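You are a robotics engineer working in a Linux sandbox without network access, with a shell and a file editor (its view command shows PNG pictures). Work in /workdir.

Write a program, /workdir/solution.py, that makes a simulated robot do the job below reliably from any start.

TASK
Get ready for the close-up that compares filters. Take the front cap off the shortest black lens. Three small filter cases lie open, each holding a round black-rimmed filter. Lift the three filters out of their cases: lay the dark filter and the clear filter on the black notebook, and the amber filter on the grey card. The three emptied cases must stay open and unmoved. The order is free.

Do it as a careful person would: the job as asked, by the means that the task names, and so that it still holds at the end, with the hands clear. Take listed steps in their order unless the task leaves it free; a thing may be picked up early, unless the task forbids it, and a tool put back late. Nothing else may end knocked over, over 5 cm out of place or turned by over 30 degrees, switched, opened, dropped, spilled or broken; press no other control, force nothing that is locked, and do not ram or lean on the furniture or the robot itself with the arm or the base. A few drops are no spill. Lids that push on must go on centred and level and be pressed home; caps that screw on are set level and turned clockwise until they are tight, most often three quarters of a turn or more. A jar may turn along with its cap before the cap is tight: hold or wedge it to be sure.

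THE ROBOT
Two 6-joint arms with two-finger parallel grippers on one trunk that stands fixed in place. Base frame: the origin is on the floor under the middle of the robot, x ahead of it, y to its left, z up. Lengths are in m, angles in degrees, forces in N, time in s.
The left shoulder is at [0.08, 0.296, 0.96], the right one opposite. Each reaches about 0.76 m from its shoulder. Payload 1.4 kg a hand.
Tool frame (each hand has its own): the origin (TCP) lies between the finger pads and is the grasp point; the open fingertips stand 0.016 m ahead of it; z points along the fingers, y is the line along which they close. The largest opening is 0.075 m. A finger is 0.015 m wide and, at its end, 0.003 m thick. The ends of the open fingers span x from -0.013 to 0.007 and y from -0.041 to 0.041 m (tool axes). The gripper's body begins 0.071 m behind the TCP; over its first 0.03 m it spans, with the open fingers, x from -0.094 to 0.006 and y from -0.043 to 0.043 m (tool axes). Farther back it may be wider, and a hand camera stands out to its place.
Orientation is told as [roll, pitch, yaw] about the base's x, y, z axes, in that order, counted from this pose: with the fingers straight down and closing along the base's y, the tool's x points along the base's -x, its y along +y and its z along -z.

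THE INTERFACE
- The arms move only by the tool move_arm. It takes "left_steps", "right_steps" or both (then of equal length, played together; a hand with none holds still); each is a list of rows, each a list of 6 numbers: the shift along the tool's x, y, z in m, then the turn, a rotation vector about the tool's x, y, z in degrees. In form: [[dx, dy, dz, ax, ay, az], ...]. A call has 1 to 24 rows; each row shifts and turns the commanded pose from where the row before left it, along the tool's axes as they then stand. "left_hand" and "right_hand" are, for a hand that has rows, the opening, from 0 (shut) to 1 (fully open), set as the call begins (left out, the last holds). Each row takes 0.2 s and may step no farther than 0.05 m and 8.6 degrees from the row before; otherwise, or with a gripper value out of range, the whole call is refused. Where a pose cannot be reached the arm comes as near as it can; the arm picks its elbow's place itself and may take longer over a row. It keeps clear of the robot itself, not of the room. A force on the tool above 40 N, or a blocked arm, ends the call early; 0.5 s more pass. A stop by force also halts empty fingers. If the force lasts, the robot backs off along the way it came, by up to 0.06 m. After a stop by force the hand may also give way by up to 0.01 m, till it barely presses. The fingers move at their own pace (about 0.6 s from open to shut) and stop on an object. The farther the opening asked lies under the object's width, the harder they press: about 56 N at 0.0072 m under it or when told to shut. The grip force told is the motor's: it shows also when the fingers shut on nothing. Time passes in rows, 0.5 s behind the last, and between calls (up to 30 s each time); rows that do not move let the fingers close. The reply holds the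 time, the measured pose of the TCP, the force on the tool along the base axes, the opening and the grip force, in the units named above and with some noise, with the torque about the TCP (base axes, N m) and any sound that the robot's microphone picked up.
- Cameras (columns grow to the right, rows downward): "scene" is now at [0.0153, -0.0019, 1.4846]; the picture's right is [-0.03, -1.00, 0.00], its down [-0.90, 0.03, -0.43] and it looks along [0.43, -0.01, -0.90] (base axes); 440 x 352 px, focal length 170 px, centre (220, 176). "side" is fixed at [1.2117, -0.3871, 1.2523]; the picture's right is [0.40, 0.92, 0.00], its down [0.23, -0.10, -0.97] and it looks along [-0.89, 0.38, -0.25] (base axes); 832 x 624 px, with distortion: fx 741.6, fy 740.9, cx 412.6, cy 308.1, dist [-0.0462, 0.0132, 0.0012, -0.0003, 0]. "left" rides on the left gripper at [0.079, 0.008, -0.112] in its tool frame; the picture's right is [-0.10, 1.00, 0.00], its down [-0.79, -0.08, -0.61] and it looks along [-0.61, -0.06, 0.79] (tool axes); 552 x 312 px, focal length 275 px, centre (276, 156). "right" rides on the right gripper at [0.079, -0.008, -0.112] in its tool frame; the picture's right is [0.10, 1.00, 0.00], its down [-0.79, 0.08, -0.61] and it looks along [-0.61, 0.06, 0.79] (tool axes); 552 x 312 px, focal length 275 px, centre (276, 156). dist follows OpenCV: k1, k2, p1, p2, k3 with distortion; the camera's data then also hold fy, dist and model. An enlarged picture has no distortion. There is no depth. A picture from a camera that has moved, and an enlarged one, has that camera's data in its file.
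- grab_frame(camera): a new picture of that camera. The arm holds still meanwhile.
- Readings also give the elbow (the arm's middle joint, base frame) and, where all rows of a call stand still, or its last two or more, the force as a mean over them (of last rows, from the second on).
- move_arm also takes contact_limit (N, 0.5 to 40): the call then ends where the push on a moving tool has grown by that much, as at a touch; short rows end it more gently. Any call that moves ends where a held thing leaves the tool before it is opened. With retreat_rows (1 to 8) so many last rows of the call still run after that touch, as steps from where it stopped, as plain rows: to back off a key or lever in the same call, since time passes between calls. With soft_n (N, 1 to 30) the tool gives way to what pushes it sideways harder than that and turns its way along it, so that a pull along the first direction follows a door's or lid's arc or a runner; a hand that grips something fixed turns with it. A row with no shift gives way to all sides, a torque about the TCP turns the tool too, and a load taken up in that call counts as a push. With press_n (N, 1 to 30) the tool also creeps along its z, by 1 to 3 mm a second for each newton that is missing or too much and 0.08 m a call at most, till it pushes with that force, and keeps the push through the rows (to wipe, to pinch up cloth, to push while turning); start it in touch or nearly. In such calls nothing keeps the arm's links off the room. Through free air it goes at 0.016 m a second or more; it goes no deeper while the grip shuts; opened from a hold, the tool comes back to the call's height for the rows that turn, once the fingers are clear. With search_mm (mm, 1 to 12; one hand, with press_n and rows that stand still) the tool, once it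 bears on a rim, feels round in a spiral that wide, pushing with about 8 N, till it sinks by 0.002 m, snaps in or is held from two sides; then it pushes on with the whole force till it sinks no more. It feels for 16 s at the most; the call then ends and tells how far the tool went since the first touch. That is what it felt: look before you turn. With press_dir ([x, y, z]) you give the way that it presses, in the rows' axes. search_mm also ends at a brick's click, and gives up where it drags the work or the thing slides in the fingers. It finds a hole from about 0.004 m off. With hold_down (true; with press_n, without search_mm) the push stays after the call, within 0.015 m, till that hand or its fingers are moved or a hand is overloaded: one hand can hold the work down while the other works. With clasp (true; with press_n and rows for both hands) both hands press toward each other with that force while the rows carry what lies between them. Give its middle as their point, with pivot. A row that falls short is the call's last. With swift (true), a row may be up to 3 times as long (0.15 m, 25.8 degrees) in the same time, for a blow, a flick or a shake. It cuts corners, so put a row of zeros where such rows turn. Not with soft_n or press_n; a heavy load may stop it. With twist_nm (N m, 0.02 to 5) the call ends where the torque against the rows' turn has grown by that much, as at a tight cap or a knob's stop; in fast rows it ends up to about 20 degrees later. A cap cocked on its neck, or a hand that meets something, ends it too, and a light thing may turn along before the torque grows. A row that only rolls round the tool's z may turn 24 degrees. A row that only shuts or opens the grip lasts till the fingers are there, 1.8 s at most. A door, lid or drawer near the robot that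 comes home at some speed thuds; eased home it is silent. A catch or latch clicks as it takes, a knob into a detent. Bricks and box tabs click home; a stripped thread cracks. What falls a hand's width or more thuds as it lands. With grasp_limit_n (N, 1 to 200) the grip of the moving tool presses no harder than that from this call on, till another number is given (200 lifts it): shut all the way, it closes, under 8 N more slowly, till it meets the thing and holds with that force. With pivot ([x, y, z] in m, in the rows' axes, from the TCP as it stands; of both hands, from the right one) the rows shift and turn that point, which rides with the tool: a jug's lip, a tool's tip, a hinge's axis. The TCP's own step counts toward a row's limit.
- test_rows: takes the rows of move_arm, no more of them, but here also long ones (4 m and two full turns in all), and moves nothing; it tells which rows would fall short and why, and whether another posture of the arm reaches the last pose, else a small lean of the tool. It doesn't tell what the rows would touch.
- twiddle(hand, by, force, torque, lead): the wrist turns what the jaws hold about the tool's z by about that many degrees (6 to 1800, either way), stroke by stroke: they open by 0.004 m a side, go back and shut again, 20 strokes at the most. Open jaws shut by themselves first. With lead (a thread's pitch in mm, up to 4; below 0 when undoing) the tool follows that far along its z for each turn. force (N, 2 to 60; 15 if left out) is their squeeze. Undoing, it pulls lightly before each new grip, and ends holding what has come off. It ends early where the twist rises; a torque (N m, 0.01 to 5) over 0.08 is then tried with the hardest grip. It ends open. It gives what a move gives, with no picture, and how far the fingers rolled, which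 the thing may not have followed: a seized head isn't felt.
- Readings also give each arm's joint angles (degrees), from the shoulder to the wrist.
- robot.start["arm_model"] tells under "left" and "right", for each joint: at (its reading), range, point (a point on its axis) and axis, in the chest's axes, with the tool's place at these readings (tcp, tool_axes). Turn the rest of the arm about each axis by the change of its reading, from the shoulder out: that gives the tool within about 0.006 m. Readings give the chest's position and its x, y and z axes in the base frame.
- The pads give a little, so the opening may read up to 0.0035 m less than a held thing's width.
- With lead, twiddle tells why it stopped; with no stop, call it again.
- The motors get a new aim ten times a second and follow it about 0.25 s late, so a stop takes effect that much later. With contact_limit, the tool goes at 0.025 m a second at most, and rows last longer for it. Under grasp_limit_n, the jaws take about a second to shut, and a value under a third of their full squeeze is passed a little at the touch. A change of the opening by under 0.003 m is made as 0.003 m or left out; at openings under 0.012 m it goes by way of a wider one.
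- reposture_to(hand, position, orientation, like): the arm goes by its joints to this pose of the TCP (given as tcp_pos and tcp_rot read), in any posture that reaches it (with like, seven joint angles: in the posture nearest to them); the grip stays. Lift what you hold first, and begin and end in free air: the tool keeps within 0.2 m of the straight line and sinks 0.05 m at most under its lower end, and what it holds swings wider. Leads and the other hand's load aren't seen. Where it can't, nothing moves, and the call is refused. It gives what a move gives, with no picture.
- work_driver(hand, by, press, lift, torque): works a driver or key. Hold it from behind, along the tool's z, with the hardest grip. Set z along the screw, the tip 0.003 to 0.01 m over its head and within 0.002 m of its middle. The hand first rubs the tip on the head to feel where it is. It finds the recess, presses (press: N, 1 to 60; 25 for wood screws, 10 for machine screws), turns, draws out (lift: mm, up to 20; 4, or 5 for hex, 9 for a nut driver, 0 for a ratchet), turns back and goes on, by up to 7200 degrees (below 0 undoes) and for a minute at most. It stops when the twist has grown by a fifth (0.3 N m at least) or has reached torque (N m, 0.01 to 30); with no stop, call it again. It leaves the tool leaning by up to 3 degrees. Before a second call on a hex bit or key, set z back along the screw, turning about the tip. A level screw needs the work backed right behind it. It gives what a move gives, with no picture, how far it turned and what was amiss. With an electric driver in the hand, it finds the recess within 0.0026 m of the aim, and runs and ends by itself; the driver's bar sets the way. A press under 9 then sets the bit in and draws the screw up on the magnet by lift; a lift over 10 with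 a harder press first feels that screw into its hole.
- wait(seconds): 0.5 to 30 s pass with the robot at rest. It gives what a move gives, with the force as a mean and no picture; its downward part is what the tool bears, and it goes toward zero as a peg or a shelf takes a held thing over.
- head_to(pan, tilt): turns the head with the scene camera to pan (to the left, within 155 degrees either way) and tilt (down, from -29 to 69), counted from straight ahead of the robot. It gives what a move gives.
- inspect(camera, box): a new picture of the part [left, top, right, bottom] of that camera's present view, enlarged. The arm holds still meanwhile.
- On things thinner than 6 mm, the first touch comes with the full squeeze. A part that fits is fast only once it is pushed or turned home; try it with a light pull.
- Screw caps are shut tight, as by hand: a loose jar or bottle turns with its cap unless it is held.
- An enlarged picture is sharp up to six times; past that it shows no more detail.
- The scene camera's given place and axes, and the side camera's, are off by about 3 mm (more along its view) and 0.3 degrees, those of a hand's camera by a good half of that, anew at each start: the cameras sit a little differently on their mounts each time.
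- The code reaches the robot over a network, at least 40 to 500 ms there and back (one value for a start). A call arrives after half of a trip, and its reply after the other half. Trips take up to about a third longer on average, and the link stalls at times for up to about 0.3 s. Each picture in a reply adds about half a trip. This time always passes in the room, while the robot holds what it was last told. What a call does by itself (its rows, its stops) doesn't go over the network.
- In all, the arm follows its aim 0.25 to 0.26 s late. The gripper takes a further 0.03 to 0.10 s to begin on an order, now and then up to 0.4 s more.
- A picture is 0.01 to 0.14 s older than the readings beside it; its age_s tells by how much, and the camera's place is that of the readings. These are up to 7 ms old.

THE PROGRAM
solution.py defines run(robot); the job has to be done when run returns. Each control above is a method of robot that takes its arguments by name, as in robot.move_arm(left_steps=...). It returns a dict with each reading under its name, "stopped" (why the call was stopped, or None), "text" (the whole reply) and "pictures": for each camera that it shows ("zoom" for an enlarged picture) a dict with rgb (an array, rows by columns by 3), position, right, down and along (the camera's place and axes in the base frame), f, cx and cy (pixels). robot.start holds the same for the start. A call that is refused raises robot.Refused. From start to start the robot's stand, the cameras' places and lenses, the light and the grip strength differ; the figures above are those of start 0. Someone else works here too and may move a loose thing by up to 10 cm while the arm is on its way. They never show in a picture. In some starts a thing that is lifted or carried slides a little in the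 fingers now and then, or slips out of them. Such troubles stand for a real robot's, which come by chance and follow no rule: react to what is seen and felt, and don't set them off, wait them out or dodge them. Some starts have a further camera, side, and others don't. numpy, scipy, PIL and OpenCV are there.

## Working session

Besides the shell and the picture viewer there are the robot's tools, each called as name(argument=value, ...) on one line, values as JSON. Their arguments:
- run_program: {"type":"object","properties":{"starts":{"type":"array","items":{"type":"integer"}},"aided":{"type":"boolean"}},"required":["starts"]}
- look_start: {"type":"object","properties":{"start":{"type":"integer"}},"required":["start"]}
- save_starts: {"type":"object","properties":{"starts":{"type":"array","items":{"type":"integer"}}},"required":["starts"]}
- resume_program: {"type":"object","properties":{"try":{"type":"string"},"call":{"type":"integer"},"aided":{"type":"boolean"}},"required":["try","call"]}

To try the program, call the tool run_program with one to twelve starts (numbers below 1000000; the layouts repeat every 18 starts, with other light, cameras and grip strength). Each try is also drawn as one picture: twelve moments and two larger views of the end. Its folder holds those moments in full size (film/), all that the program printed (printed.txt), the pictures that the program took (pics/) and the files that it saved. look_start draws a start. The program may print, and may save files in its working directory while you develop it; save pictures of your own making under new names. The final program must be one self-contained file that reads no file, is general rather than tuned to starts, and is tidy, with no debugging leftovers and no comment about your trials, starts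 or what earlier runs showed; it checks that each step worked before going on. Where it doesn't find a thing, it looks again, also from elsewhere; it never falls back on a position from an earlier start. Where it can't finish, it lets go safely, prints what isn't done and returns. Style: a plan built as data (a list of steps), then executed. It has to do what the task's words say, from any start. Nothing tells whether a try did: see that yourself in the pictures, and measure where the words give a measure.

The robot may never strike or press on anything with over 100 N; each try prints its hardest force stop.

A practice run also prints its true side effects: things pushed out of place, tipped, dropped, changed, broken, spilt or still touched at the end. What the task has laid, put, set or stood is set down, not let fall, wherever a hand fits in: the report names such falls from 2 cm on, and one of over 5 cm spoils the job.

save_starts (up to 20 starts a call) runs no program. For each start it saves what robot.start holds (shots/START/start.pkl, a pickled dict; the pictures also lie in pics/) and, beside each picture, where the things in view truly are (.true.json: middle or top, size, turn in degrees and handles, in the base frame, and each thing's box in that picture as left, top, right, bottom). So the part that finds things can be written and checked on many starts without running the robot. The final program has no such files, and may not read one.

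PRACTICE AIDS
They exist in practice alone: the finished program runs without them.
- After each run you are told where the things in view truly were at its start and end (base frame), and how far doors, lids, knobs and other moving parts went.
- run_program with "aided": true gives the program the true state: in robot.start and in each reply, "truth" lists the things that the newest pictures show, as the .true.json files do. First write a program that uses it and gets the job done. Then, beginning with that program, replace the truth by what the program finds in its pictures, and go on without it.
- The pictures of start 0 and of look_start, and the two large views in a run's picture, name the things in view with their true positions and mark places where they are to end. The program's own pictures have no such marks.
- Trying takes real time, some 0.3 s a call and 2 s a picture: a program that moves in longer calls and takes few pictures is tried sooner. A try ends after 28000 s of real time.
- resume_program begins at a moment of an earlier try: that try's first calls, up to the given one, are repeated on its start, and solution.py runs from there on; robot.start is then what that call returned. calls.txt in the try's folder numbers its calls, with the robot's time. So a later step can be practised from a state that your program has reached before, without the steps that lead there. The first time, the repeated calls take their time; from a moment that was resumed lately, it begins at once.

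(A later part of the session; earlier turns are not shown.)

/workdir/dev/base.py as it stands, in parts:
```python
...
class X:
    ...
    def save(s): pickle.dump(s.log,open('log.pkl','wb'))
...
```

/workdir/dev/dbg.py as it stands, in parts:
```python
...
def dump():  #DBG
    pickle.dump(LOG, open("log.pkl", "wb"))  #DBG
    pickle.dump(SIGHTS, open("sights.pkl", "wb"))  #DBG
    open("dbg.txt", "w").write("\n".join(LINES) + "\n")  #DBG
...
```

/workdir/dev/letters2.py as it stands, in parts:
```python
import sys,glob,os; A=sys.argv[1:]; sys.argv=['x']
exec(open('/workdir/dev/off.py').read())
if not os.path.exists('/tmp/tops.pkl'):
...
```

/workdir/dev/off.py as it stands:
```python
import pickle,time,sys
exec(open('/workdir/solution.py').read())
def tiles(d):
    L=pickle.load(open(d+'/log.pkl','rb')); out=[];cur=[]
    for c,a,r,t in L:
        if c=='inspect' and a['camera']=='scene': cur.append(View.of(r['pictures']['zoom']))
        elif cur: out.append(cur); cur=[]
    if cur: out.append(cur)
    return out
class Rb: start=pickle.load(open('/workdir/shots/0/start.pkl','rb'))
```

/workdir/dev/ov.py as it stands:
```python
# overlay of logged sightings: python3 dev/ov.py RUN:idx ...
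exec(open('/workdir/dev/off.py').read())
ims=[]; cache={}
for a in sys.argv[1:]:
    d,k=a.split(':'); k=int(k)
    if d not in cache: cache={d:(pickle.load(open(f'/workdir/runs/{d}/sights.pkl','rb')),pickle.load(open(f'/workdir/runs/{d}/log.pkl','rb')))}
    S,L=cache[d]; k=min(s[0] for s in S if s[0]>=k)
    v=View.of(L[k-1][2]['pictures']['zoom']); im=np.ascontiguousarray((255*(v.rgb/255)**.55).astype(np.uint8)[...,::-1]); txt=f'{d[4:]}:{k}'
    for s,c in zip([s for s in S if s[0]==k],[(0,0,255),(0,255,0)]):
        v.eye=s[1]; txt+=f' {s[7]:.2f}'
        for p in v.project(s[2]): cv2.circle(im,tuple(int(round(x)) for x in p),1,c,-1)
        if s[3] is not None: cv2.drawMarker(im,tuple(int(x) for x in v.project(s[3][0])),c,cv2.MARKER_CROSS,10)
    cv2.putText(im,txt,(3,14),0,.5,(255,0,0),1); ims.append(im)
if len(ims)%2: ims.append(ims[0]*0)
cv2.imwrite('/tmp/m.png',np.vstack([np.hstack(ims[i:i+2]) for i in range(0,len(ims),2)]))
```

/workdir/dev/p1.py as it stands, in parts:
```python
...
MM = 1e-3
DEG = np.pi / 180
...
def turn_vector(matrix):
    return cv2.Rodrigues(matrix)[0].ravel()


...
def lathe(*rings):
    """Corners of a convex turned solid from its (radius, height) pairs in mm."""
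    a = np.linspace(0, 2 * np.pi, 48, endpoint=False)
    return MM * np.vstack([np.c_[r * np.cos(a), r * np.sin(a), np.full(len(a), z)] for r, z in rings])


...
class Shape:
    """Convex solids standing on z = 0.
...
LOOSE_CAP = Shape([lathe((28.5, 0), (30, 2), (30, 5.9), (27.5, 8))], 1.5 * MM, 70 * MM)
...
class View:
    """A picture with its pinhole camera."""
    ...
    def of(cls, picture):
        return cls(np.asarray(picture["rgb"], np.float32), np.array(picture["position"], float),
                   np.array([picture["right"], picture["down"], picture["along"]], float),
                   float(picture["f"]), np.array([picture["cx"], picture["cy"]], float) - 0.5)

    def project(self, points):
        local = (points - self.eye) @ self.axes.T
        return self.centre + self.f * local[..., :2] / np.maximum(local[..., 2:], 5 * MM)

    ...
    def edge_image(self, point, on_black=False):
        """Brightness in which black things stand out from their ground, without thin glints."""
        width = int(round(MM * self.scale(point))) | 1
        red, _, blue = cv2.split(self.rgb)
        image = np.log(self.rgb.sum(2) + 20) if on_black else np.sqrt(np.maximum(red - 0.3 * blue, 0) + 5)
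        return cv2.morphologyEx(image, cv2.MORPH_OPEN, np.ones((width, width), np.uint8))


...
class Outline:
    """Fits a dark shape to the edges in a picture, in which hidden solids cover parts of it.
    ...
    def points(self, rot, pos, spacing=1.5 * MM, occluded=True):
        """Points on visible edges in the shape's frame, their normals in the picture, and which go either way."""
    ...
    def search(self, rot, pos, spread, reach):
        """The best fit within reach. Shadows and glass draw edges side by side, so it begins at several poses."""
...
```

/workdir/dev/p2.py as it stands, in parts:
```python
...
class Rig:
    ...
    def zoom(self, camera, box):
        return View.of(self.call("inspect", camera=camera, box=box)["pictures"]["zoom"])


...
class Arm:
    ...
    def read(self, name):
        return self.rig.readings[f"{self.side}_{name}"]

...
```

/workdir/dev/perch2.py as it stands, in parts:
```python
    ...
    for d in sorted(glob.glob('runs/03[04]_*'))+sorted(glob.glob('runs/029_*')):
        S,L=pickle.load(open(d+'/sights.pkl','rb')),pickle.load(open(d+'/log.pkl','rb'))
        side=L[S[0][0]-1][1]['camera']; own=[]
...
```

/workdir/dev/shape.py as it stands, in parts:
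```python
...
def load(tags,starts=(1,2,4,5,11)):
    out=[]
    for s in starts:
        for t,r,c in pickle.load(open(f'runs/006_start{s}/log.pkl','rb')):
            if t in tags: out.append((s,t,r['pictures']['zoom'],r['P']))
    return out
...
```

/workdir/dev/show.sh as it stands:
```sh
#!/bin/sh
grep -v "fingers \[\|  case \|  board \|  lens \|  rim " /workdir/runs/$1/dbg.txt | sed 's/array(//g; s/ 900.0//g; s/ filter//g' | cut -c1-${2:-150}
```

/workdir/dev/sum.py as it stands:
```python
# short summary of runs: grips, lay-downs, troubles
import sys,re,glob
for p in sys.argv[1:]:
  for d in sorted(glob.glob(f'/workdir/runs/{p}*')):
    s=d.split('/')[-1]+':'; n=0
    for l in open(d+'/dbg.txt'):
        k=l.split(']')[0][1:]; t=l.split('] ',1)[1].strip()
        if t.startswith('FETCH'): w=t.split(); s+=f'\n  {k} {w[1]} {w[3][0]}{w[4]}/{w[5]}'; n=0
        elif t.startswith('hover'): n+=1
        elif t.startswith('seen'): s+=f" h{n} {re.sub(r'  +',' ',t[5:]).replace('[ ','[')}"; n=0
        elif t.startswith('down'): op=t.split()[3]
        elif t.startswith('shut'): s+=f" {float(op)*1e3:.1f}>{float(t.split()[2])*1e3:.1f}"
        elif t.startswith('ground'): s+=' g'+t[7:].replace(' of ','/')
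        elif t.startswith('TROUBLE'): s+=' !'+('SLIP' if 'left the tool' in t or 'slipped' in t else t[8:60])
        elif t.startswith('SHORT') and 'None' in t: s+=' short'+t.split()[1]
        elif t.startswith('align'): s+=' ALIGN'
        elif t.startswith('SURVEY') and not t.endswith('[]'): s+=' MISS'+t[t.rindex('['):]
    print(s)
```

```bash
cd /workdir; python dev/sum.py 035; dev/show.sh 035_start3 130 | grep -v "down\|faint\|refine" | sed -n '/LEAVE/,$p' | grep "LEAVE\|TROUBLE\|seen\|shut\|barrel\|pull\|rest\|SHORT\|letters\|hover" | cut -c1-100; python - <<E
from PIL import Image
import glob
z=sorted(glob.glob('runs/035_start3/pics/*zoom.png'))[-3:]
ims=[Image.open(f).convert('RGB') for f in z[::-1]]
m=Image.new('RGB',(sum(i.width for i in ims),ims[0].height)); x=0
for i in ims: m.paste(i,(x,0)); x+=i.width
m.save('/tmp/m.png')
E
```

```text
035_start1:
  9 front r55/81 h3 [2.3 -0.2 0.3 -0.8] 63.5>59.2
  69 front r55/81 h3 [0.3 -0.6 -1.6 -0.3] 66.1>59.2
  130 front r55/81 h2 [-0.1 -0.3 -0.8 -0.6] 66.1>59.2
  164 front r55/81 h2 [2.0 -0.3 -1.5 -0.8] 66.1>59.2
  224 front r55/81 h2 [-1.3 0.6 -2.4 0.1] 65.5>59.2
035_start3:
  9 front r55/87 h1 [1.8 0.7 0.0 -0.5] 63.0>59.2
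  66 front r55/87 h2 [-0.8 2.2 -3.6 -0.4] 66.0>52.9 h2 [2.7 -2.4 -2.3 -0.5] 65.9>53.9 h2 [-0.3 -4.6 -2.4 -0.9] 65.9>53.9 h3 [-0.3 2.5 0.1 -0.3] 65.6>53.7 !the fingers do not close on its rim
  151 front r55/90 h3 [1.7 -4.3 -0.5 -1.5] 65.7>53.6 h5 [0.3 -0.9 -1.2 -2.0] 66.0>52.2 h4 [-0.3 2.1 -1.7 0.3] 66.0>59.4
  256 front r55/90 h5 [1.4 -1.5 0.5 -1.2] 65.7>59.4
  322 front r55/90 !the hand does not settle by it
  350 front r55/90 h5 [0.6 1.1 1.5 -0.7] 66.0>59.2 short17
035_start9:
  9 front r55/87 h2 [-1.0 0.7 -0.3 -0.2] 62.9>58.9
  65 front r55/87 h2 [0.3 1.2 -2.0 -0.1] 65.8>59.2
  128 front r55/87 h2 [0.1 1.8 -2.2 0.1] 65.8>59.2
  159 front r55/87 h5 [0.5 -1.0 2.2 0.1] 66.4>59.2
  220 front r55/87 h3 [0.5 2.0 -2.2 -0.6] 66.4>54.5 h2 [-0.1 0.3 -2.7 -0.0] 66.1>59.2
[56] LEAVE [ 3.1 -1.8  0.0]
[66]   letters 0.275
[74]  hover [ 1.2  2.9 -2.5  0.7]
[76]  hover [-1.1  0.0  3.6 -0.2]
[83]  rest [-0.7  0.3 -4.0 -0.3]
[84]  seen [-0.8  2.2 -3.6 -0.4]
[85]  shut w 0.0529 0.0 tip [ 480.0 -123.8  957.2] lag [-0.2 -1.5 -1.6] F [-0.3, -0.4, 0.1]
[92]  hover [-1.6 -2.4  2.8  1.1]
[94]  hover [1.0 1.0 2.1 0.0]
[101]  rest [ 2.4  0.2 -3.7 -0.2]
[102]  seen [ 2.7 -2.4 -2.3 -0.5]
[103]  shut w 0.0539 0.2 tip [ 475.0 -120.3  958.5] lag [ 1.1 -1.3 -5.2] F [-1.3, -0.1, -1.4]
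[110]  hover [ 0.6 -4.7  6.5  1.2]
[112]  hover [-0.0 -0.4  3.6 -0.6]
[119]  rest [-0.8  1.1 -3.7 -0.7]
[120]  seen [-0.3 -4.6 -2.4 -0.9]
[121]  shut w 0.0539 0.1 tip [ 468.3 -122.7  959.9] lag [ 0.2 -0.1 -2.4] F [-1.5, 0.4, -1.1]
[128]  hover [-1.0  1.1  5.0 -0.3]
[130]  hover [-0.6 -0.6  3.7 -1.1]
[132]  hover [-0.9  1.6  0.3 -0.3]
[137]  rest [-0.6  4.2 -1.7 -0.2]
[138]  seen [-0.3  2.5  0.1 -0.3]
[139]  shut w 0.0537 0.1 tip [ 466.1 -121.9  961.3] lag [ 0.7 -1.8 -1.1] F [0.8, 0.6, 0.5]
[143] TROUBLE the fingers do not close on its rim
[151]   letters 0.282
[159]  hover [-0.7 -1.2 -3.0  1.8]
[161]  hover [-1.4 -3.3  0.6 -0.3]
[163]  hover [ 0.1  0.3  0.1 -0.8]
[170]  rest [ 1.3 -0.2 -1.0 -1.2]
[171]  seen [ 1.7 -4.3 -0.5 -1.5]
[172]  shut w 0.0536 0.1 tip [469.6 -96.3 961.9] lag [ 0.7 -2.1 -4.3] F [-0.2, -0.2, -0.4]
[179]  hover [-0.9 -4.9  7.9 -0.2]
[181]  hover [ 0.2  3.3 -1.0  0.4]
[183]  hover [0.6 3.3 3.1 0.2]
[185]  hover [1.2 2.4 0.2 0.5]
[187]  hover [ 0.2  1.4  1.6 -0.8]
[195]  rest [ 0.3 -0.9 -1.2 -2.0]
[196]  seen [ 0.3 -0.9 -1.2 -2.0]
[197]  shut w 0.0522 0.1 tip [471.6 -95.8 961.6] lag [1.5 1.6 1.1] F [2.7, 0.6, 1.3]
[204]  hover [-0.1 -1.3  9.2  0.6]
[206]  hover [ 0.3  7.6 -1.7 -1.4]
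[208]  hover [-1.4 -2.2  5.5 -0.4]
[210]  hover [ 0.2  0.7 -5.3  1.0]
[214]  rest [-0.3  1.5 -2.2  0.6]
[215]  seen [-0.3  2.1 -1.7  0.3]
[216]  shut w 0.0594 13.3 tip [472.8 -97.4 959.2] lag [ 1.5 -0.3 -1.5] F [4.0, 0.8, 2.1]
[222]  hover [ 3.3 -1.4  7.8  0.2]
[224]  hover [ 1.3 -1.3  1.3 -0.3]
[232]  barrel w 0.0697 31.9 tip [473.9 -87.7 934.7] lag [1.6 1.5 0.3] F [-0.8, 0.9, -0.8]
[234]  pull 2.0 [1.7 0.2 5.3] [-0.2  1.0 -1.2] w 0.0594 12.8 tip [473.5 -97.3 964.8] lag [-0.6 -3.6 
[236]  pull 3.5 [ 3.6  3.6 14.2] [-0.3  0.9 -2.0] w 0.0594 12.9 tip [475.5 -93.9 973.7] lag [-0.3 -3
[246] LEAVE [ 3.0 -6.4  0.0]
[256]   letters 0.304
[264]  hover [-0.9  9.3  3.4  2.5]
[266]  hover [ 0.4 -4.1 -1.4  0.4]
[268]  hover [ 0.5 -6.9 -0.6  1.4]
[270]  hover [-0.6  1.9  2.0  1.6]
[272]  hover [-0.7 -2.0  0.1  0.4]
[280]  rest [ 1.6 -3.7  0.7 -0.8]
[281]  seen [ 1.4 -1.5  0.5 -1.2]
[282]  shut w 0.0594 13.6 tip [ 478.2 -100.8  959.5] lag [1.0 0.8 1.0] F [3.9, 0.0, 1.9]
[288]  hover [ 1.9 -2.7 12.3  0.3]
[290]  hover [ 2.1 -0.5  2.8 -0.0]
[298]  barrel w 0.0684 31.6 tip [472.8 -87.2 935.0] lag [1.1 0.8 0.4] F [4.1, -1.0, 1.1]
[300]  pull 2.0 [2.0 2.2 6.4] [ 0.2  0.5 -0.9] w 0.0594 14.4 tip [479.5 -98.4 965.9] lag [-1.4 -1.7 
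[302]  pull 3.5 [ 5.4  4.8 14.1] [-0.1  0.6 -1.8] w 0.0594 13.9 tip [482.8 -95.8 973.6] lag [ -0.5  
[312] LEAVE [-10.5  -4.6   0.0]
[322]   letters 0.264
[330]  hover [ 1.2  6.3  3.1 -0.7]
[332]  hover [ 1.9  0.8  5.5 -1.9]
[334]  hover [ 1.3 -3.0  3.3  0.7]
[336]  hover [ 1.4  5.9 -2.6  2.4]
[338]  hover [-0.7 -8.2 -6.7  1.1]
[340]  hover [-3.4  4.5  0.2 -0.6]
[342]  hover [ 1.3 -3.5  5.5 -1.1]
[342] TROUBLE the hand does not settle by it
[350]   letters 0.243
[358]  hover [0.7 0.0 7.0 0.1]
[360]  hover [ 1.2  6.2 -4.6 -0.7]
[362]  hover [-2.5  4.6  1.8 -0.9]
[364]  hover [ 0.4 -1.5 -7.0  0.4]
[366]  hover [ 0.3  0.7 -0.4 -0.2]
[372]  rest [ 0.6  1.3  1.7 -0.7]
[373]  seen [ 0.6  1.1  1.5 -0.7]
[374]  shut w 0.0592 12.4 tip [ 464.7 -101.8  963.9] lag [-0.2 -1.0 -5.2] F [3.5, -0.4, -0.1]
[380]  hover [ 0.0 -2.6  7.9  0.1]
[382]  hover [ 0.9 -1.1  1.4 -0.0]
[390]  barrel w 0.0698 33.1 tip [473.1 -88.8 935.4] lag [1.2 0.9 0.5] F [2.3, -0.7, 1.7]
[392]  pull 2.0 [0.8 0.8 5.0] [ 0.1  0.6 -1.0] w 0.0591 12.2 tip [ 465.2 -100.8  969.6] lag [ 0.1 -2
[394]  pull 3.5 [ 0.0  5.3 11.7] [ 0.2  0.7 -1.8] w 0.0591 12.4 tip [464.5 -96.3 976.3] lag [-1.0 -0
[396]  pull 5.0 [ 0.8  6.7 22.0] [ 0.8  1.2 -2.3] w 0.0591 12.4 tip [465.3 -94.9 986.7] lag [-0.5 -2
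[406] LEAVE [ 15.3 -17.9   0.0]
[408] SHORT 17 None
[416]   letters 0.127
```

View /tmp/m.png

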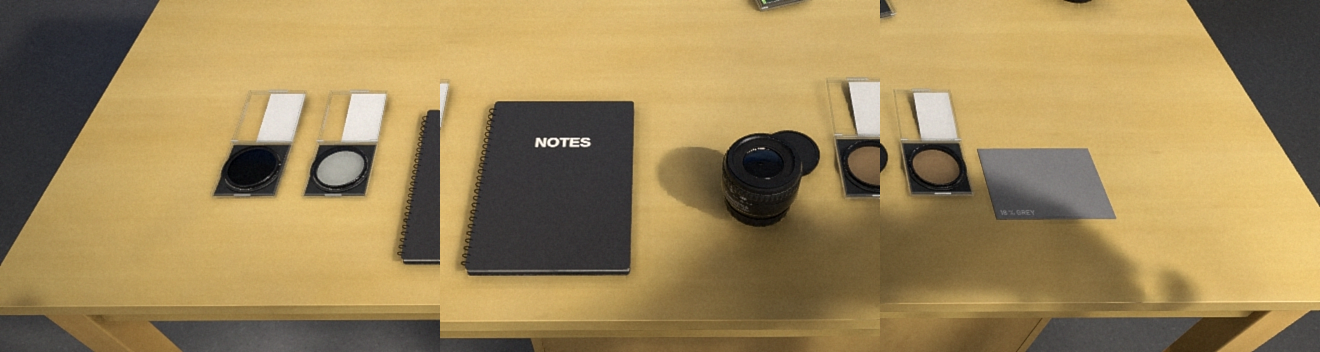

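```bash
cd /workdir; dev/show.sh 035_start3 130 | sed -n '/^\[66\]/,/^\[103\]/p' | grep "sight\|depth\|down" | cut -c1-110; python dev/ov.py 035_start3:{70,71,76,84,89,94,102,120}
```

```text
[70]   sight C [ 474.5 -120.7  894.6] [ 0.0  2.2 -0.0] 0.71
[71]    depth -2.6
[71]   sight C [ 478.1 -123.7  953.7] [-4.2  0.2 -0.1] 0.75
[74]    depth 1.6
[74]   sight C [ 481.0 -122.9  956.7] [-5.0  0.5 -0.1] 0.86
[76]    depth -2.5
[76]   sight C [ 480.8 -123.0  956.4] [-5.3  0.4 -0.1] 0.67
[77]    down 9.3 w 0.066 0.0 tip [ 480.3 -122.4  970.6] lag [-0.0 -1.5 -3.2] F [3.8, 0.2, 0.7]
[78]    down 8.0 w 0.066 0.0 tip [ 480.7 -122.5  969.3] lag [ 0.4 -1.4 -2.0] F [4.1, -0.2, 1.0]
[79]    down 3.6 w 0.066 0.1 tip [ 479.6 -123.1  965.0] lag [-0.6 -1.8 -3.8] F [4.1, 0.2, 2.2]
[80]    down 1.4 w 0.066 0.1 tip [ 480.3 -122.9  962.7] lag [ 0.1 -1.3 -3.6] F [3.7, -0.4, 1.3]
[81]    down 0.2 w 0.066 0.1 tip [ 480.3 -122.5  961.5] lag [ 0.1 -0.7 -2.3] F [1.1, -0.4, 1.9]
[82]    down -1.5 w 0.066 0.1 tip [ 480.9 -122.6  959.8] lag [ 0.7 -0.6 -1.5] F [7.4, 0.0, 1.5]
[83]    down -4.0 w 0.066 0.0 tip [ 480.5 -123.6  957.4] lag [ 0.4 -1.3 -1.4] F [3.3, 0.7, 2.3]
[84]    depth -0.5
[84]   sight C [ 482.7 -123.0  956.1] [-5.2  0.5 -0.1] 0.84
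[89]    depth -8.1
[89]   sight C [ 474.4 -122.0  959.4] [-5.5  0.1 -0.1] 0.65
[92]    depth -6.5
[92]   sight C [ 473.8 -121.9  959.6] [-5.5 -0.2 -0.1] 0.6
[94]    depth -5.8
[94]   sight C [ 474.2 -122.0  959.4] [-5.1 -0.4 -0.1] 0.67
[95]    down 10.0 w 0.0659 0.1 tip [ 474.3 -119.4  974.1] lag [ 0.6 -1.7 -4.5] F [1.4, 0.3, 0.6]
[96]    down 8.4 w 0.0659 0.1 tip [ 474.6 -118.8  972.5] lag [ 0.8 -1.0 -3.6] F [4.0, -0.5, 2.0]
[97]    down 6.5 w 0.0659 0.0 tip [ 474.7 -119.6  970.6] lag [ 0.9 -1.5 -3.1] F [4.2, -0.6, 1.1]
[98]    down 2.4 w 0.0659 0.1 tip [ 473.8 -119.8  966.5] lag [ 0.0 -1.4 -4.7] F [1.2, 0.2, -0.8]
[99]    down 0.2 w 0.0659 0.1 tip [ 474.1 -119.5  964.3] lag [ 0.2 -0.9 -4.4] F [1.1, 0.1, 0.3]
[100]    down -1.3 w 0.0659 0.0 tip [ 474.3 -119.7  962.8] lag [ 0.4 -0.9 -3.4] F [4.8, 1.0, 0.4]
[101]    down -3.7 w 0.0659 0.0 tip [ 474.1 -119.5  960.4] lag [ 0.2 -0.6 -3.3] F [6.6, -0.3, 2.8]
[102]    depth -0.1
[102]   sight C [ 471.5 -122.4  958.0] [-4.9 -0.2 -0.1] 0.64
```

View /tmp/m.png

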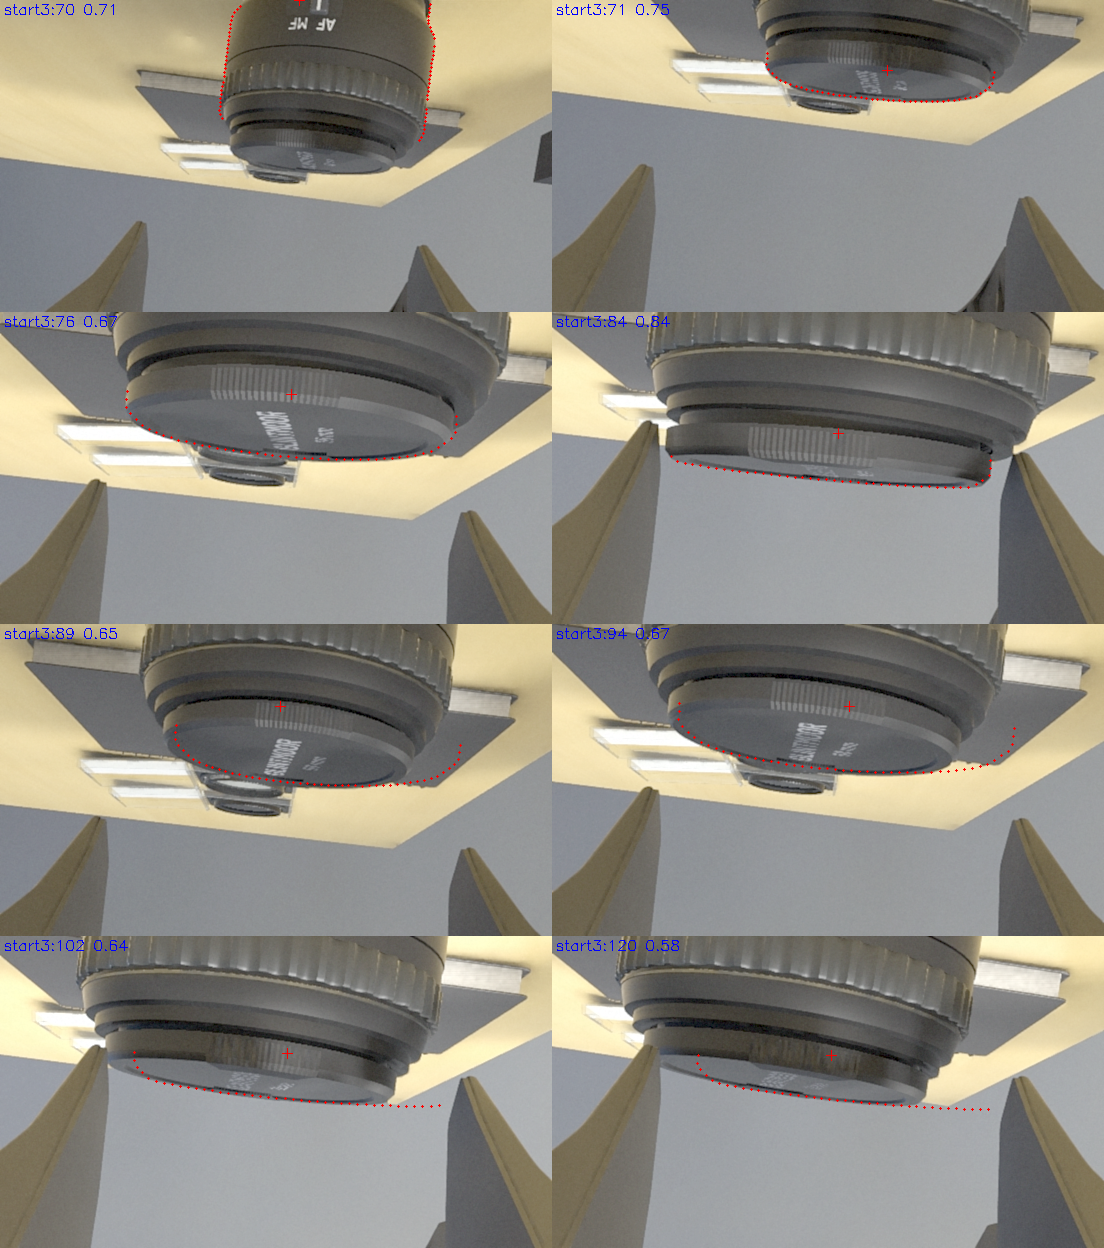

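```bash
cd /workdir; dev/show.sh 035_start3 130 | sed -n '/^\[322\]/,/^\[342\]/p' | grep "sight\|depth\|down" | cut -c1-110; python dev/ov.py 035_start3:{326,327,330,332,336,338}
```

```text
[326]   sight C [465.8 -99.9 895.2] [0.4 1.9 0.0] 0.68
[327]    depth -1.6
[327]   sight C [ 465.7 -106.8  951.5] [ 0.1  4.0 -0.0] 0.37
[330]    depth 0.6
[330]   sight C [ 472.7 -106.5  951.2] [0.7 5.0 0.0] 0.43
[332]    depth -8.3
[332]   sight C [ 471.7 -106.7  950.8] [1.1 6.2 0.0] 0.46
[334]    depth -3.8
[334]   sight C [ 468.7 -107.6  947.0] [1.4 6.0 0.0] 0.52
[336]    depth -1.9
[336]   sight C [ 472.8 -107.4  946.7] [1.4 4.7 0.1] 0.62
[338]    depth -4.0
[338]   sight C [ 468.0 -106.8  954.7] [0.6 3.2 0.0] 0.64
[340]    depth 2.4
[340]   sight C [ 472.7 -107.3  950.8] [1.4 3.8 0.1] 0.37
[342]    depth -2.9
```

View /tmp/m.png

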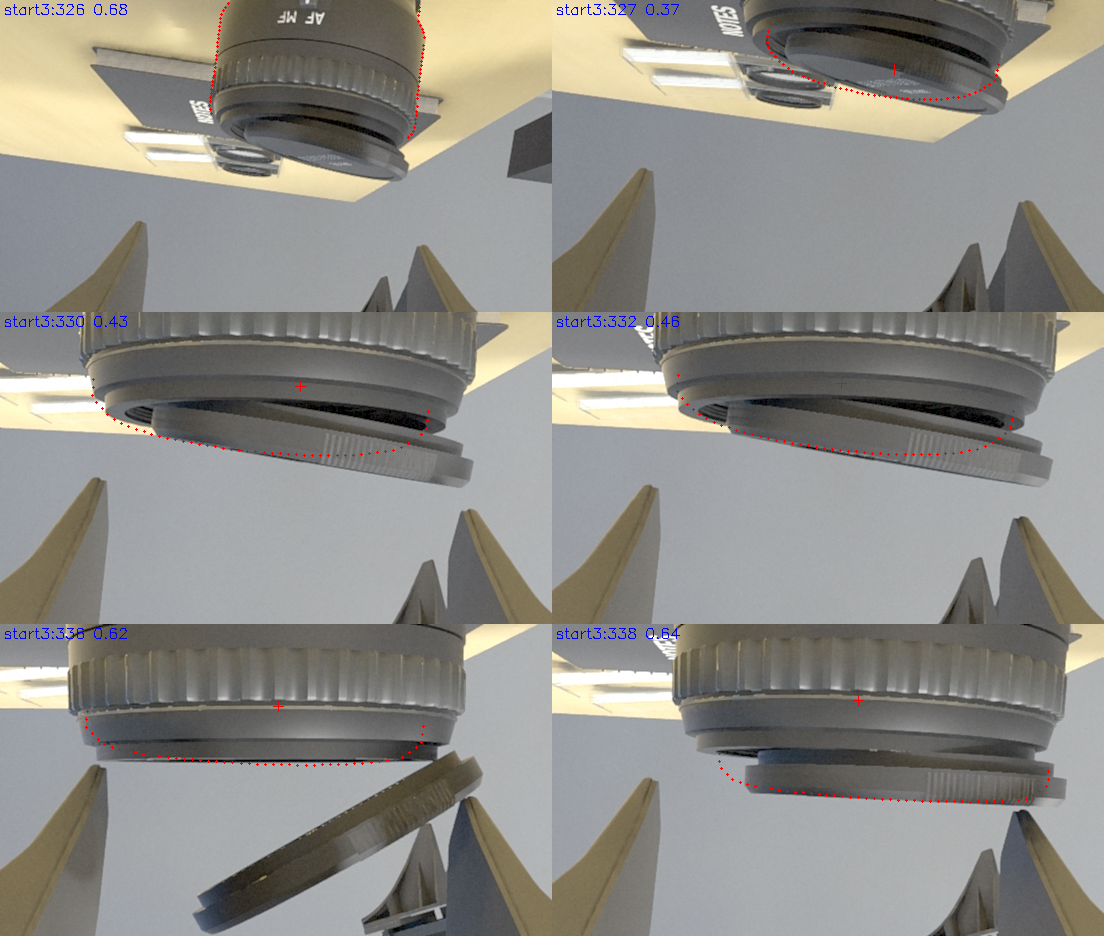

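```bash
cd /workdir; cat > dev/perch3.py <<'E'
import sys,glob,os; A=sys.argv[1:]; sys.argv=['x']
exec(open('/workdir/dev/off.py').read())
dbg=lambda *a:None
if not os.path.exists('/tmp/perched.pkl'):
    D=[]
    for d in sorted(glob.glob('runs/035_*')):
        S,L=pickle.load(open(d+'/sights.pkl','rb')),pickle.load(open(d+'/log.pkl','rb'))
        for a,b,c in zip(S,S[1:],S[2:]):
            if b[0]==a[0]+1 and a[3] is not None and b[3] is not None and b[3][0][2]>0.94 and a[5][2]<0.92:
                for s in (b,c):
                    p=L[s[0]-1][2]['pictures']['zoom']
                    D.append((f'{d[14:]}:{s[0]}',{k:p[k] for k in ('rgb','position','right','down','along','f','cx','cy')},s[1],b[3],a[5]))
    pickle.dump(D,open('/tmp/perched.pkl','wb'))
D=pickle.load(open('/tmp/perched.pkl','rb'))
sol=LOOSE_CAP.solids
V={'top':Shape(sol,usable=lambda r:r[:,2]>2.5*MM),
   'win':Shape(sol,usable=lambda r:r[:,2]>2.5*MM,window=lathe((30,5.9))),
   'all':Shape([lathe((30,2),(30,5.9),(27.5,8))],glossy=2.5*MM),
   'all2':Shape(sol,glossy=2.5*MM),
   'all3':Shape([lathe((30,2),(30,5.9),(27.5,8))],glossy=2.5*MM,window=lathe((27.5,8))),
   }
ims=[]
for tag,p,eye,(gp,gr),lens in D:
    v=View.of(p); v.eye=eye; line=tag.ljust(6)
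    for name,shape in V.items():
        o=Outline(v,v.edge_image(gp,True),shape,gp)
        r,q,su=o.search(gr,gp,[10*MM,2*MM,4*MM,7*DEG,7*DEG,1e-5],8*MM)
        line+=f' |{name} {su:.2f} {((q-gp)/MM).round(0)} {(turn_vector(r@gr.T)[:2]/DEG).round(0)}'.replace('.0 ',' ').replace('.0]',']').replace('[ ','[')
        if name==A[0]:
            im=np.ascontiguousarray((255*(v.rgb/255)**.55).astype(np.uint8)[...,::-1])
            for x in v.project(o.points(r,q,2.5*MM)[0]@r.T+q): cv2.circle(im,tuple(int(round(y)) for y in x),1,(0,0,255),-1)
            cv2.putText(im,f'{tag} {su:.2f}',(3,190),0,.6,(255,0,0),2); ims.append(im[:200])
    print(line)
ims=[cv2.resize(i,None,fx=.75,fy=.75,interpolation=cv2.INTER_AREA) for i in ims]
while len(ims)%4: ims.append(ims[0]*0)
cv2.imwrite('/tmp/m.png',np.vstack([np.hstack(ims[i:i+4]) for i in range(0,len(ims),4)]))
E
python dev/perch3.py all | sed 's/  */ /g'
```

```text
1:74 |top 0.71 [3 0 -4] [-4 -1] |win 0.63 [3 -2 -5] [5 2] |all 0.72 [4 -1 -4] [0 1] |all2 0.80 [3 1 -3] [-6 -1] |all3 0.64 [3 0 1] [-10 6]
1:77 |top 0.84 [4 1 -1] [-3 -1] |win 0.71 [3 -0 -2] [1 -2] |all 0.83 [4 1 -1] [-3 -1] |all2 0.82 [4 1 -0] [-5 -1] |all3 0.73 [4 1 -1] [-3 -1]
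1:135 |top 0.90 [3 0 -3] [3 -4] |win 0.72 [3 0 -4] [3 -4] |all 0.81 [3 0 -4] [3 -4] |all2 0.82 [3 1 -3] [2 -4] |all3 0.68 [5 -0 -4] [4 -2]
1:138 |top 0.83 [4 1 -1] [-13 -3] |win 0.72 [4 1 -2] [-17 -3] |all 0.73 [4 1 0] [3 -4] |all2 0.72 [5 -1 -1] [-16 -1] |all3 0.66 [4 1 0] [3 -4]
1:169 |top 0.90 [4 0 -4] [4 -2] |win 0.84 [4 1 -4] [6 -2] |all 0.80 [4 1 -4] [3 -1] |all2 0.79 [4 1 -3] [2 -1] |all3 0.74 [2 -3 -5] [7 -3]
1:172 |top 0.85 [4 0 -2] [-10 -1] |win 0.73 [4 0 -3] [-14 0] |all 0.73 [4 -1 -3] [-13 1] |all2 0.74 [4 -0 -2] [-11 1] |all3 0.69 [2 -1 -2] [6 -3]
1:229 |top 0.68 [2 0 -2] [-16 2] |win 0.61 [1 -1 -4] [5 1] |all 0.64 [2 -1 -3] [-1 1] |all2 0.67 [2 -0 -2] [-3 1] |all3 0.63 [6 -0 -0] [-10 1]
1:232 |top 0.87 [2 0 -0] [-17 2] |win 0.61 [3 -1 -1] [4 -0] |all 0.74 [3 -2 0] [-1 1] |all2 0.77 [2 0 0] [-3 1] |all3 0.69 [2 1 0] [-3 1]
3:71 |top 0.81 [2 -0 -3] [-5 -2] |win 0.69 [3 1 -3] [-6 -2] |all 0.76 [3 -1 -5] [-3 -1] |all2 0.78 [3 -1 -4] [-4 -1] |all3 0.71 [3 -1 -4] [-4 -1]
3:74 |top 0.88 [5 0 -2] [-16 -2] |win 0.58 [4 -1 -1] [0 -2] |all 0.82 [5 1 -1] [-6 -2] |all2 0.81 [5 2 -0] [-8 -1] |all3 0.73 [5 1 -1] [-6 -2]
3:156 |top 0.77 [5 -0 -2] [-9 -5] |win 0.64 [3 0 -7] [3 4] |all 0.76 [4 0 -5] [-4 1] |all2 0.75 [4 -0 -4] [-6 1] |all3 0.69 [5 -0 -1] [-11 -4]
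3:159 |top 0.69 [5 -0 -2] [-4 -0] |win 0.67 [5 -1 -3] [1 2] |all 0.76 [6 0 -2] [-4 1] |all2 0.75 [7 0 -1] [-5 1] |all3 0.59 [6 -0 -2] [-4 1]
3:261 |top 0.77 [-5 -0 -5] [-8 -8] |win 0.59 [-1 -0 -7] [-2 -3] |all 0.67 [4 -1 -5] [-6 -7] |all2 0.69 [3 -0 -4] [-8 -7] |all3 0.70 [-1 0 -3] [-12 -11]
3:264 |top 0.81 [3 -0 -2] [-8 -8] |win 0.59 [2 -0 -3] [-3 -6] |all 0.77 [6 1 -1] [-9 -8] |all2 0.76 [6 -0 -2] [-8 -8] |all3 0.69 [6 -1 -2] [-6 -8]
3:327 |top 0.74 [-0 -0 -2] [-11 5] |win 0.59 [-1 -0 -6] [-0 9] |all 0.70 [-1 -0 -4] [-6 7] |all2 0.74 [-0 -0 -3] [-8 7] |all3 0.74 [2 0 -1] [-14 5]
3:330 |top 0.78 [2 -0 -2] [-7 7] |win 0.59 [-1 -1 -8] [-12 6] |all 0.74 [-1 -0 -2] [-6 7] |all2 0.74 [1 1 -1] [-8 7] |all3 0.77 [1 -0 -1] [-8 7]
3:355 |top 0.73 [-1 -0 -3] [-9 8] |win 0.68 [-1 -0 -3] [-10 7] |all 0.70 [-1 -0 -4] [-6 8] |all2 0.73 [-1 -0 -4] [-8 8] |all3 0.70 [-3 -1 -4] [-7 8]
3:358 |top 0.66 [-0 -1 -1] [-9 7] |win 0.57 [-1 1 -3] [-1 8] |all 0.67 [-1 0 -2] [-7 8] |all2 0.70 [-0 -0 -1] [-9 8] |all3 0.64 [-0 0 -1] [-9 8]
9:70 |top 0.85 [1 -0 -5] [-2 -0] |win 0.69 [3 1 -4] [-4 0] |all 0.83 [3 -0 -4] [-3 1] |all2 0.81 [3 1 -4] [-5 1] |all3 0.72 [3 -0 -4] [-3 1]
9:73 |top 0.74 [3 -0 -4] [-3 0] |win 0.62 [4 -2 -4] [3 1] |all 0.80 [4 -0 -4] [-3 1] |all2 0.78 [4 0 -3] [-5 1] |all3 0.65 [4 -0 -4] [-3 1]
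9:133 |top 0.73 [2 -0 -3] [-3 0] |win 0.61 [2 0 -3] [-3 -0] |all 0.71 [1 -1 -4] [3 -1] |all2 0.69 [1 -1 -4] [-1 -1] |all3 0.67 [0 -1 -4] [1 -1]
9:136 |top 0.74 [3 -0 -2] [-4 0] |win 0.59 [3 -0 -2] [-4 0] |all 0.71 [3 -1 -3] [-2 1] |all2 0.71 [4 -0 -2] [-4 1] |all3 0.60 [3 -1 -4] [1 -0]
9:164 |top 0.74 [-0 -0 -4] [-2 7] |win 0.62 [-0 -0 -4] [-3 6] |all 0.66 [-0 -0 -4] [-1 7] |all2 0.64 [-0 1 -4] [-3 7] |all3 0.63 [3 0 -0] [-11 3]
9:167 |top 0.74 [1 -0 -3] [-3 7] |win 0.58 [1 -1 -3] [1 7] |all 0.70 [1 0 -4] [-1 7] |all2 0.70 [1 1 -3] [-3 7] |all3 0.57 [0 0 -4] [-2 7]
9:225 |top 0.75 [1 -0 0] [-7 -3] |win 0.57 [-2 -0 -4] [5 2] |all 0.67 [1 0 0] [-7 -2] |all2 0.63 [-1 0 -3] [-2 1] |all3 0.62 [-2 -1 -3] [-0 1]
9:228 |top 0.70 [2 -0 -1] [-4 2] |win 0.58 [0 -2 -3] [3 1] |all 0.70 [0 -0 -2] [-2 1] |all2 0.71 [1 -0 -2] [-4 1] |all3 0.57 [0 -1 -2] [-2 1]
```

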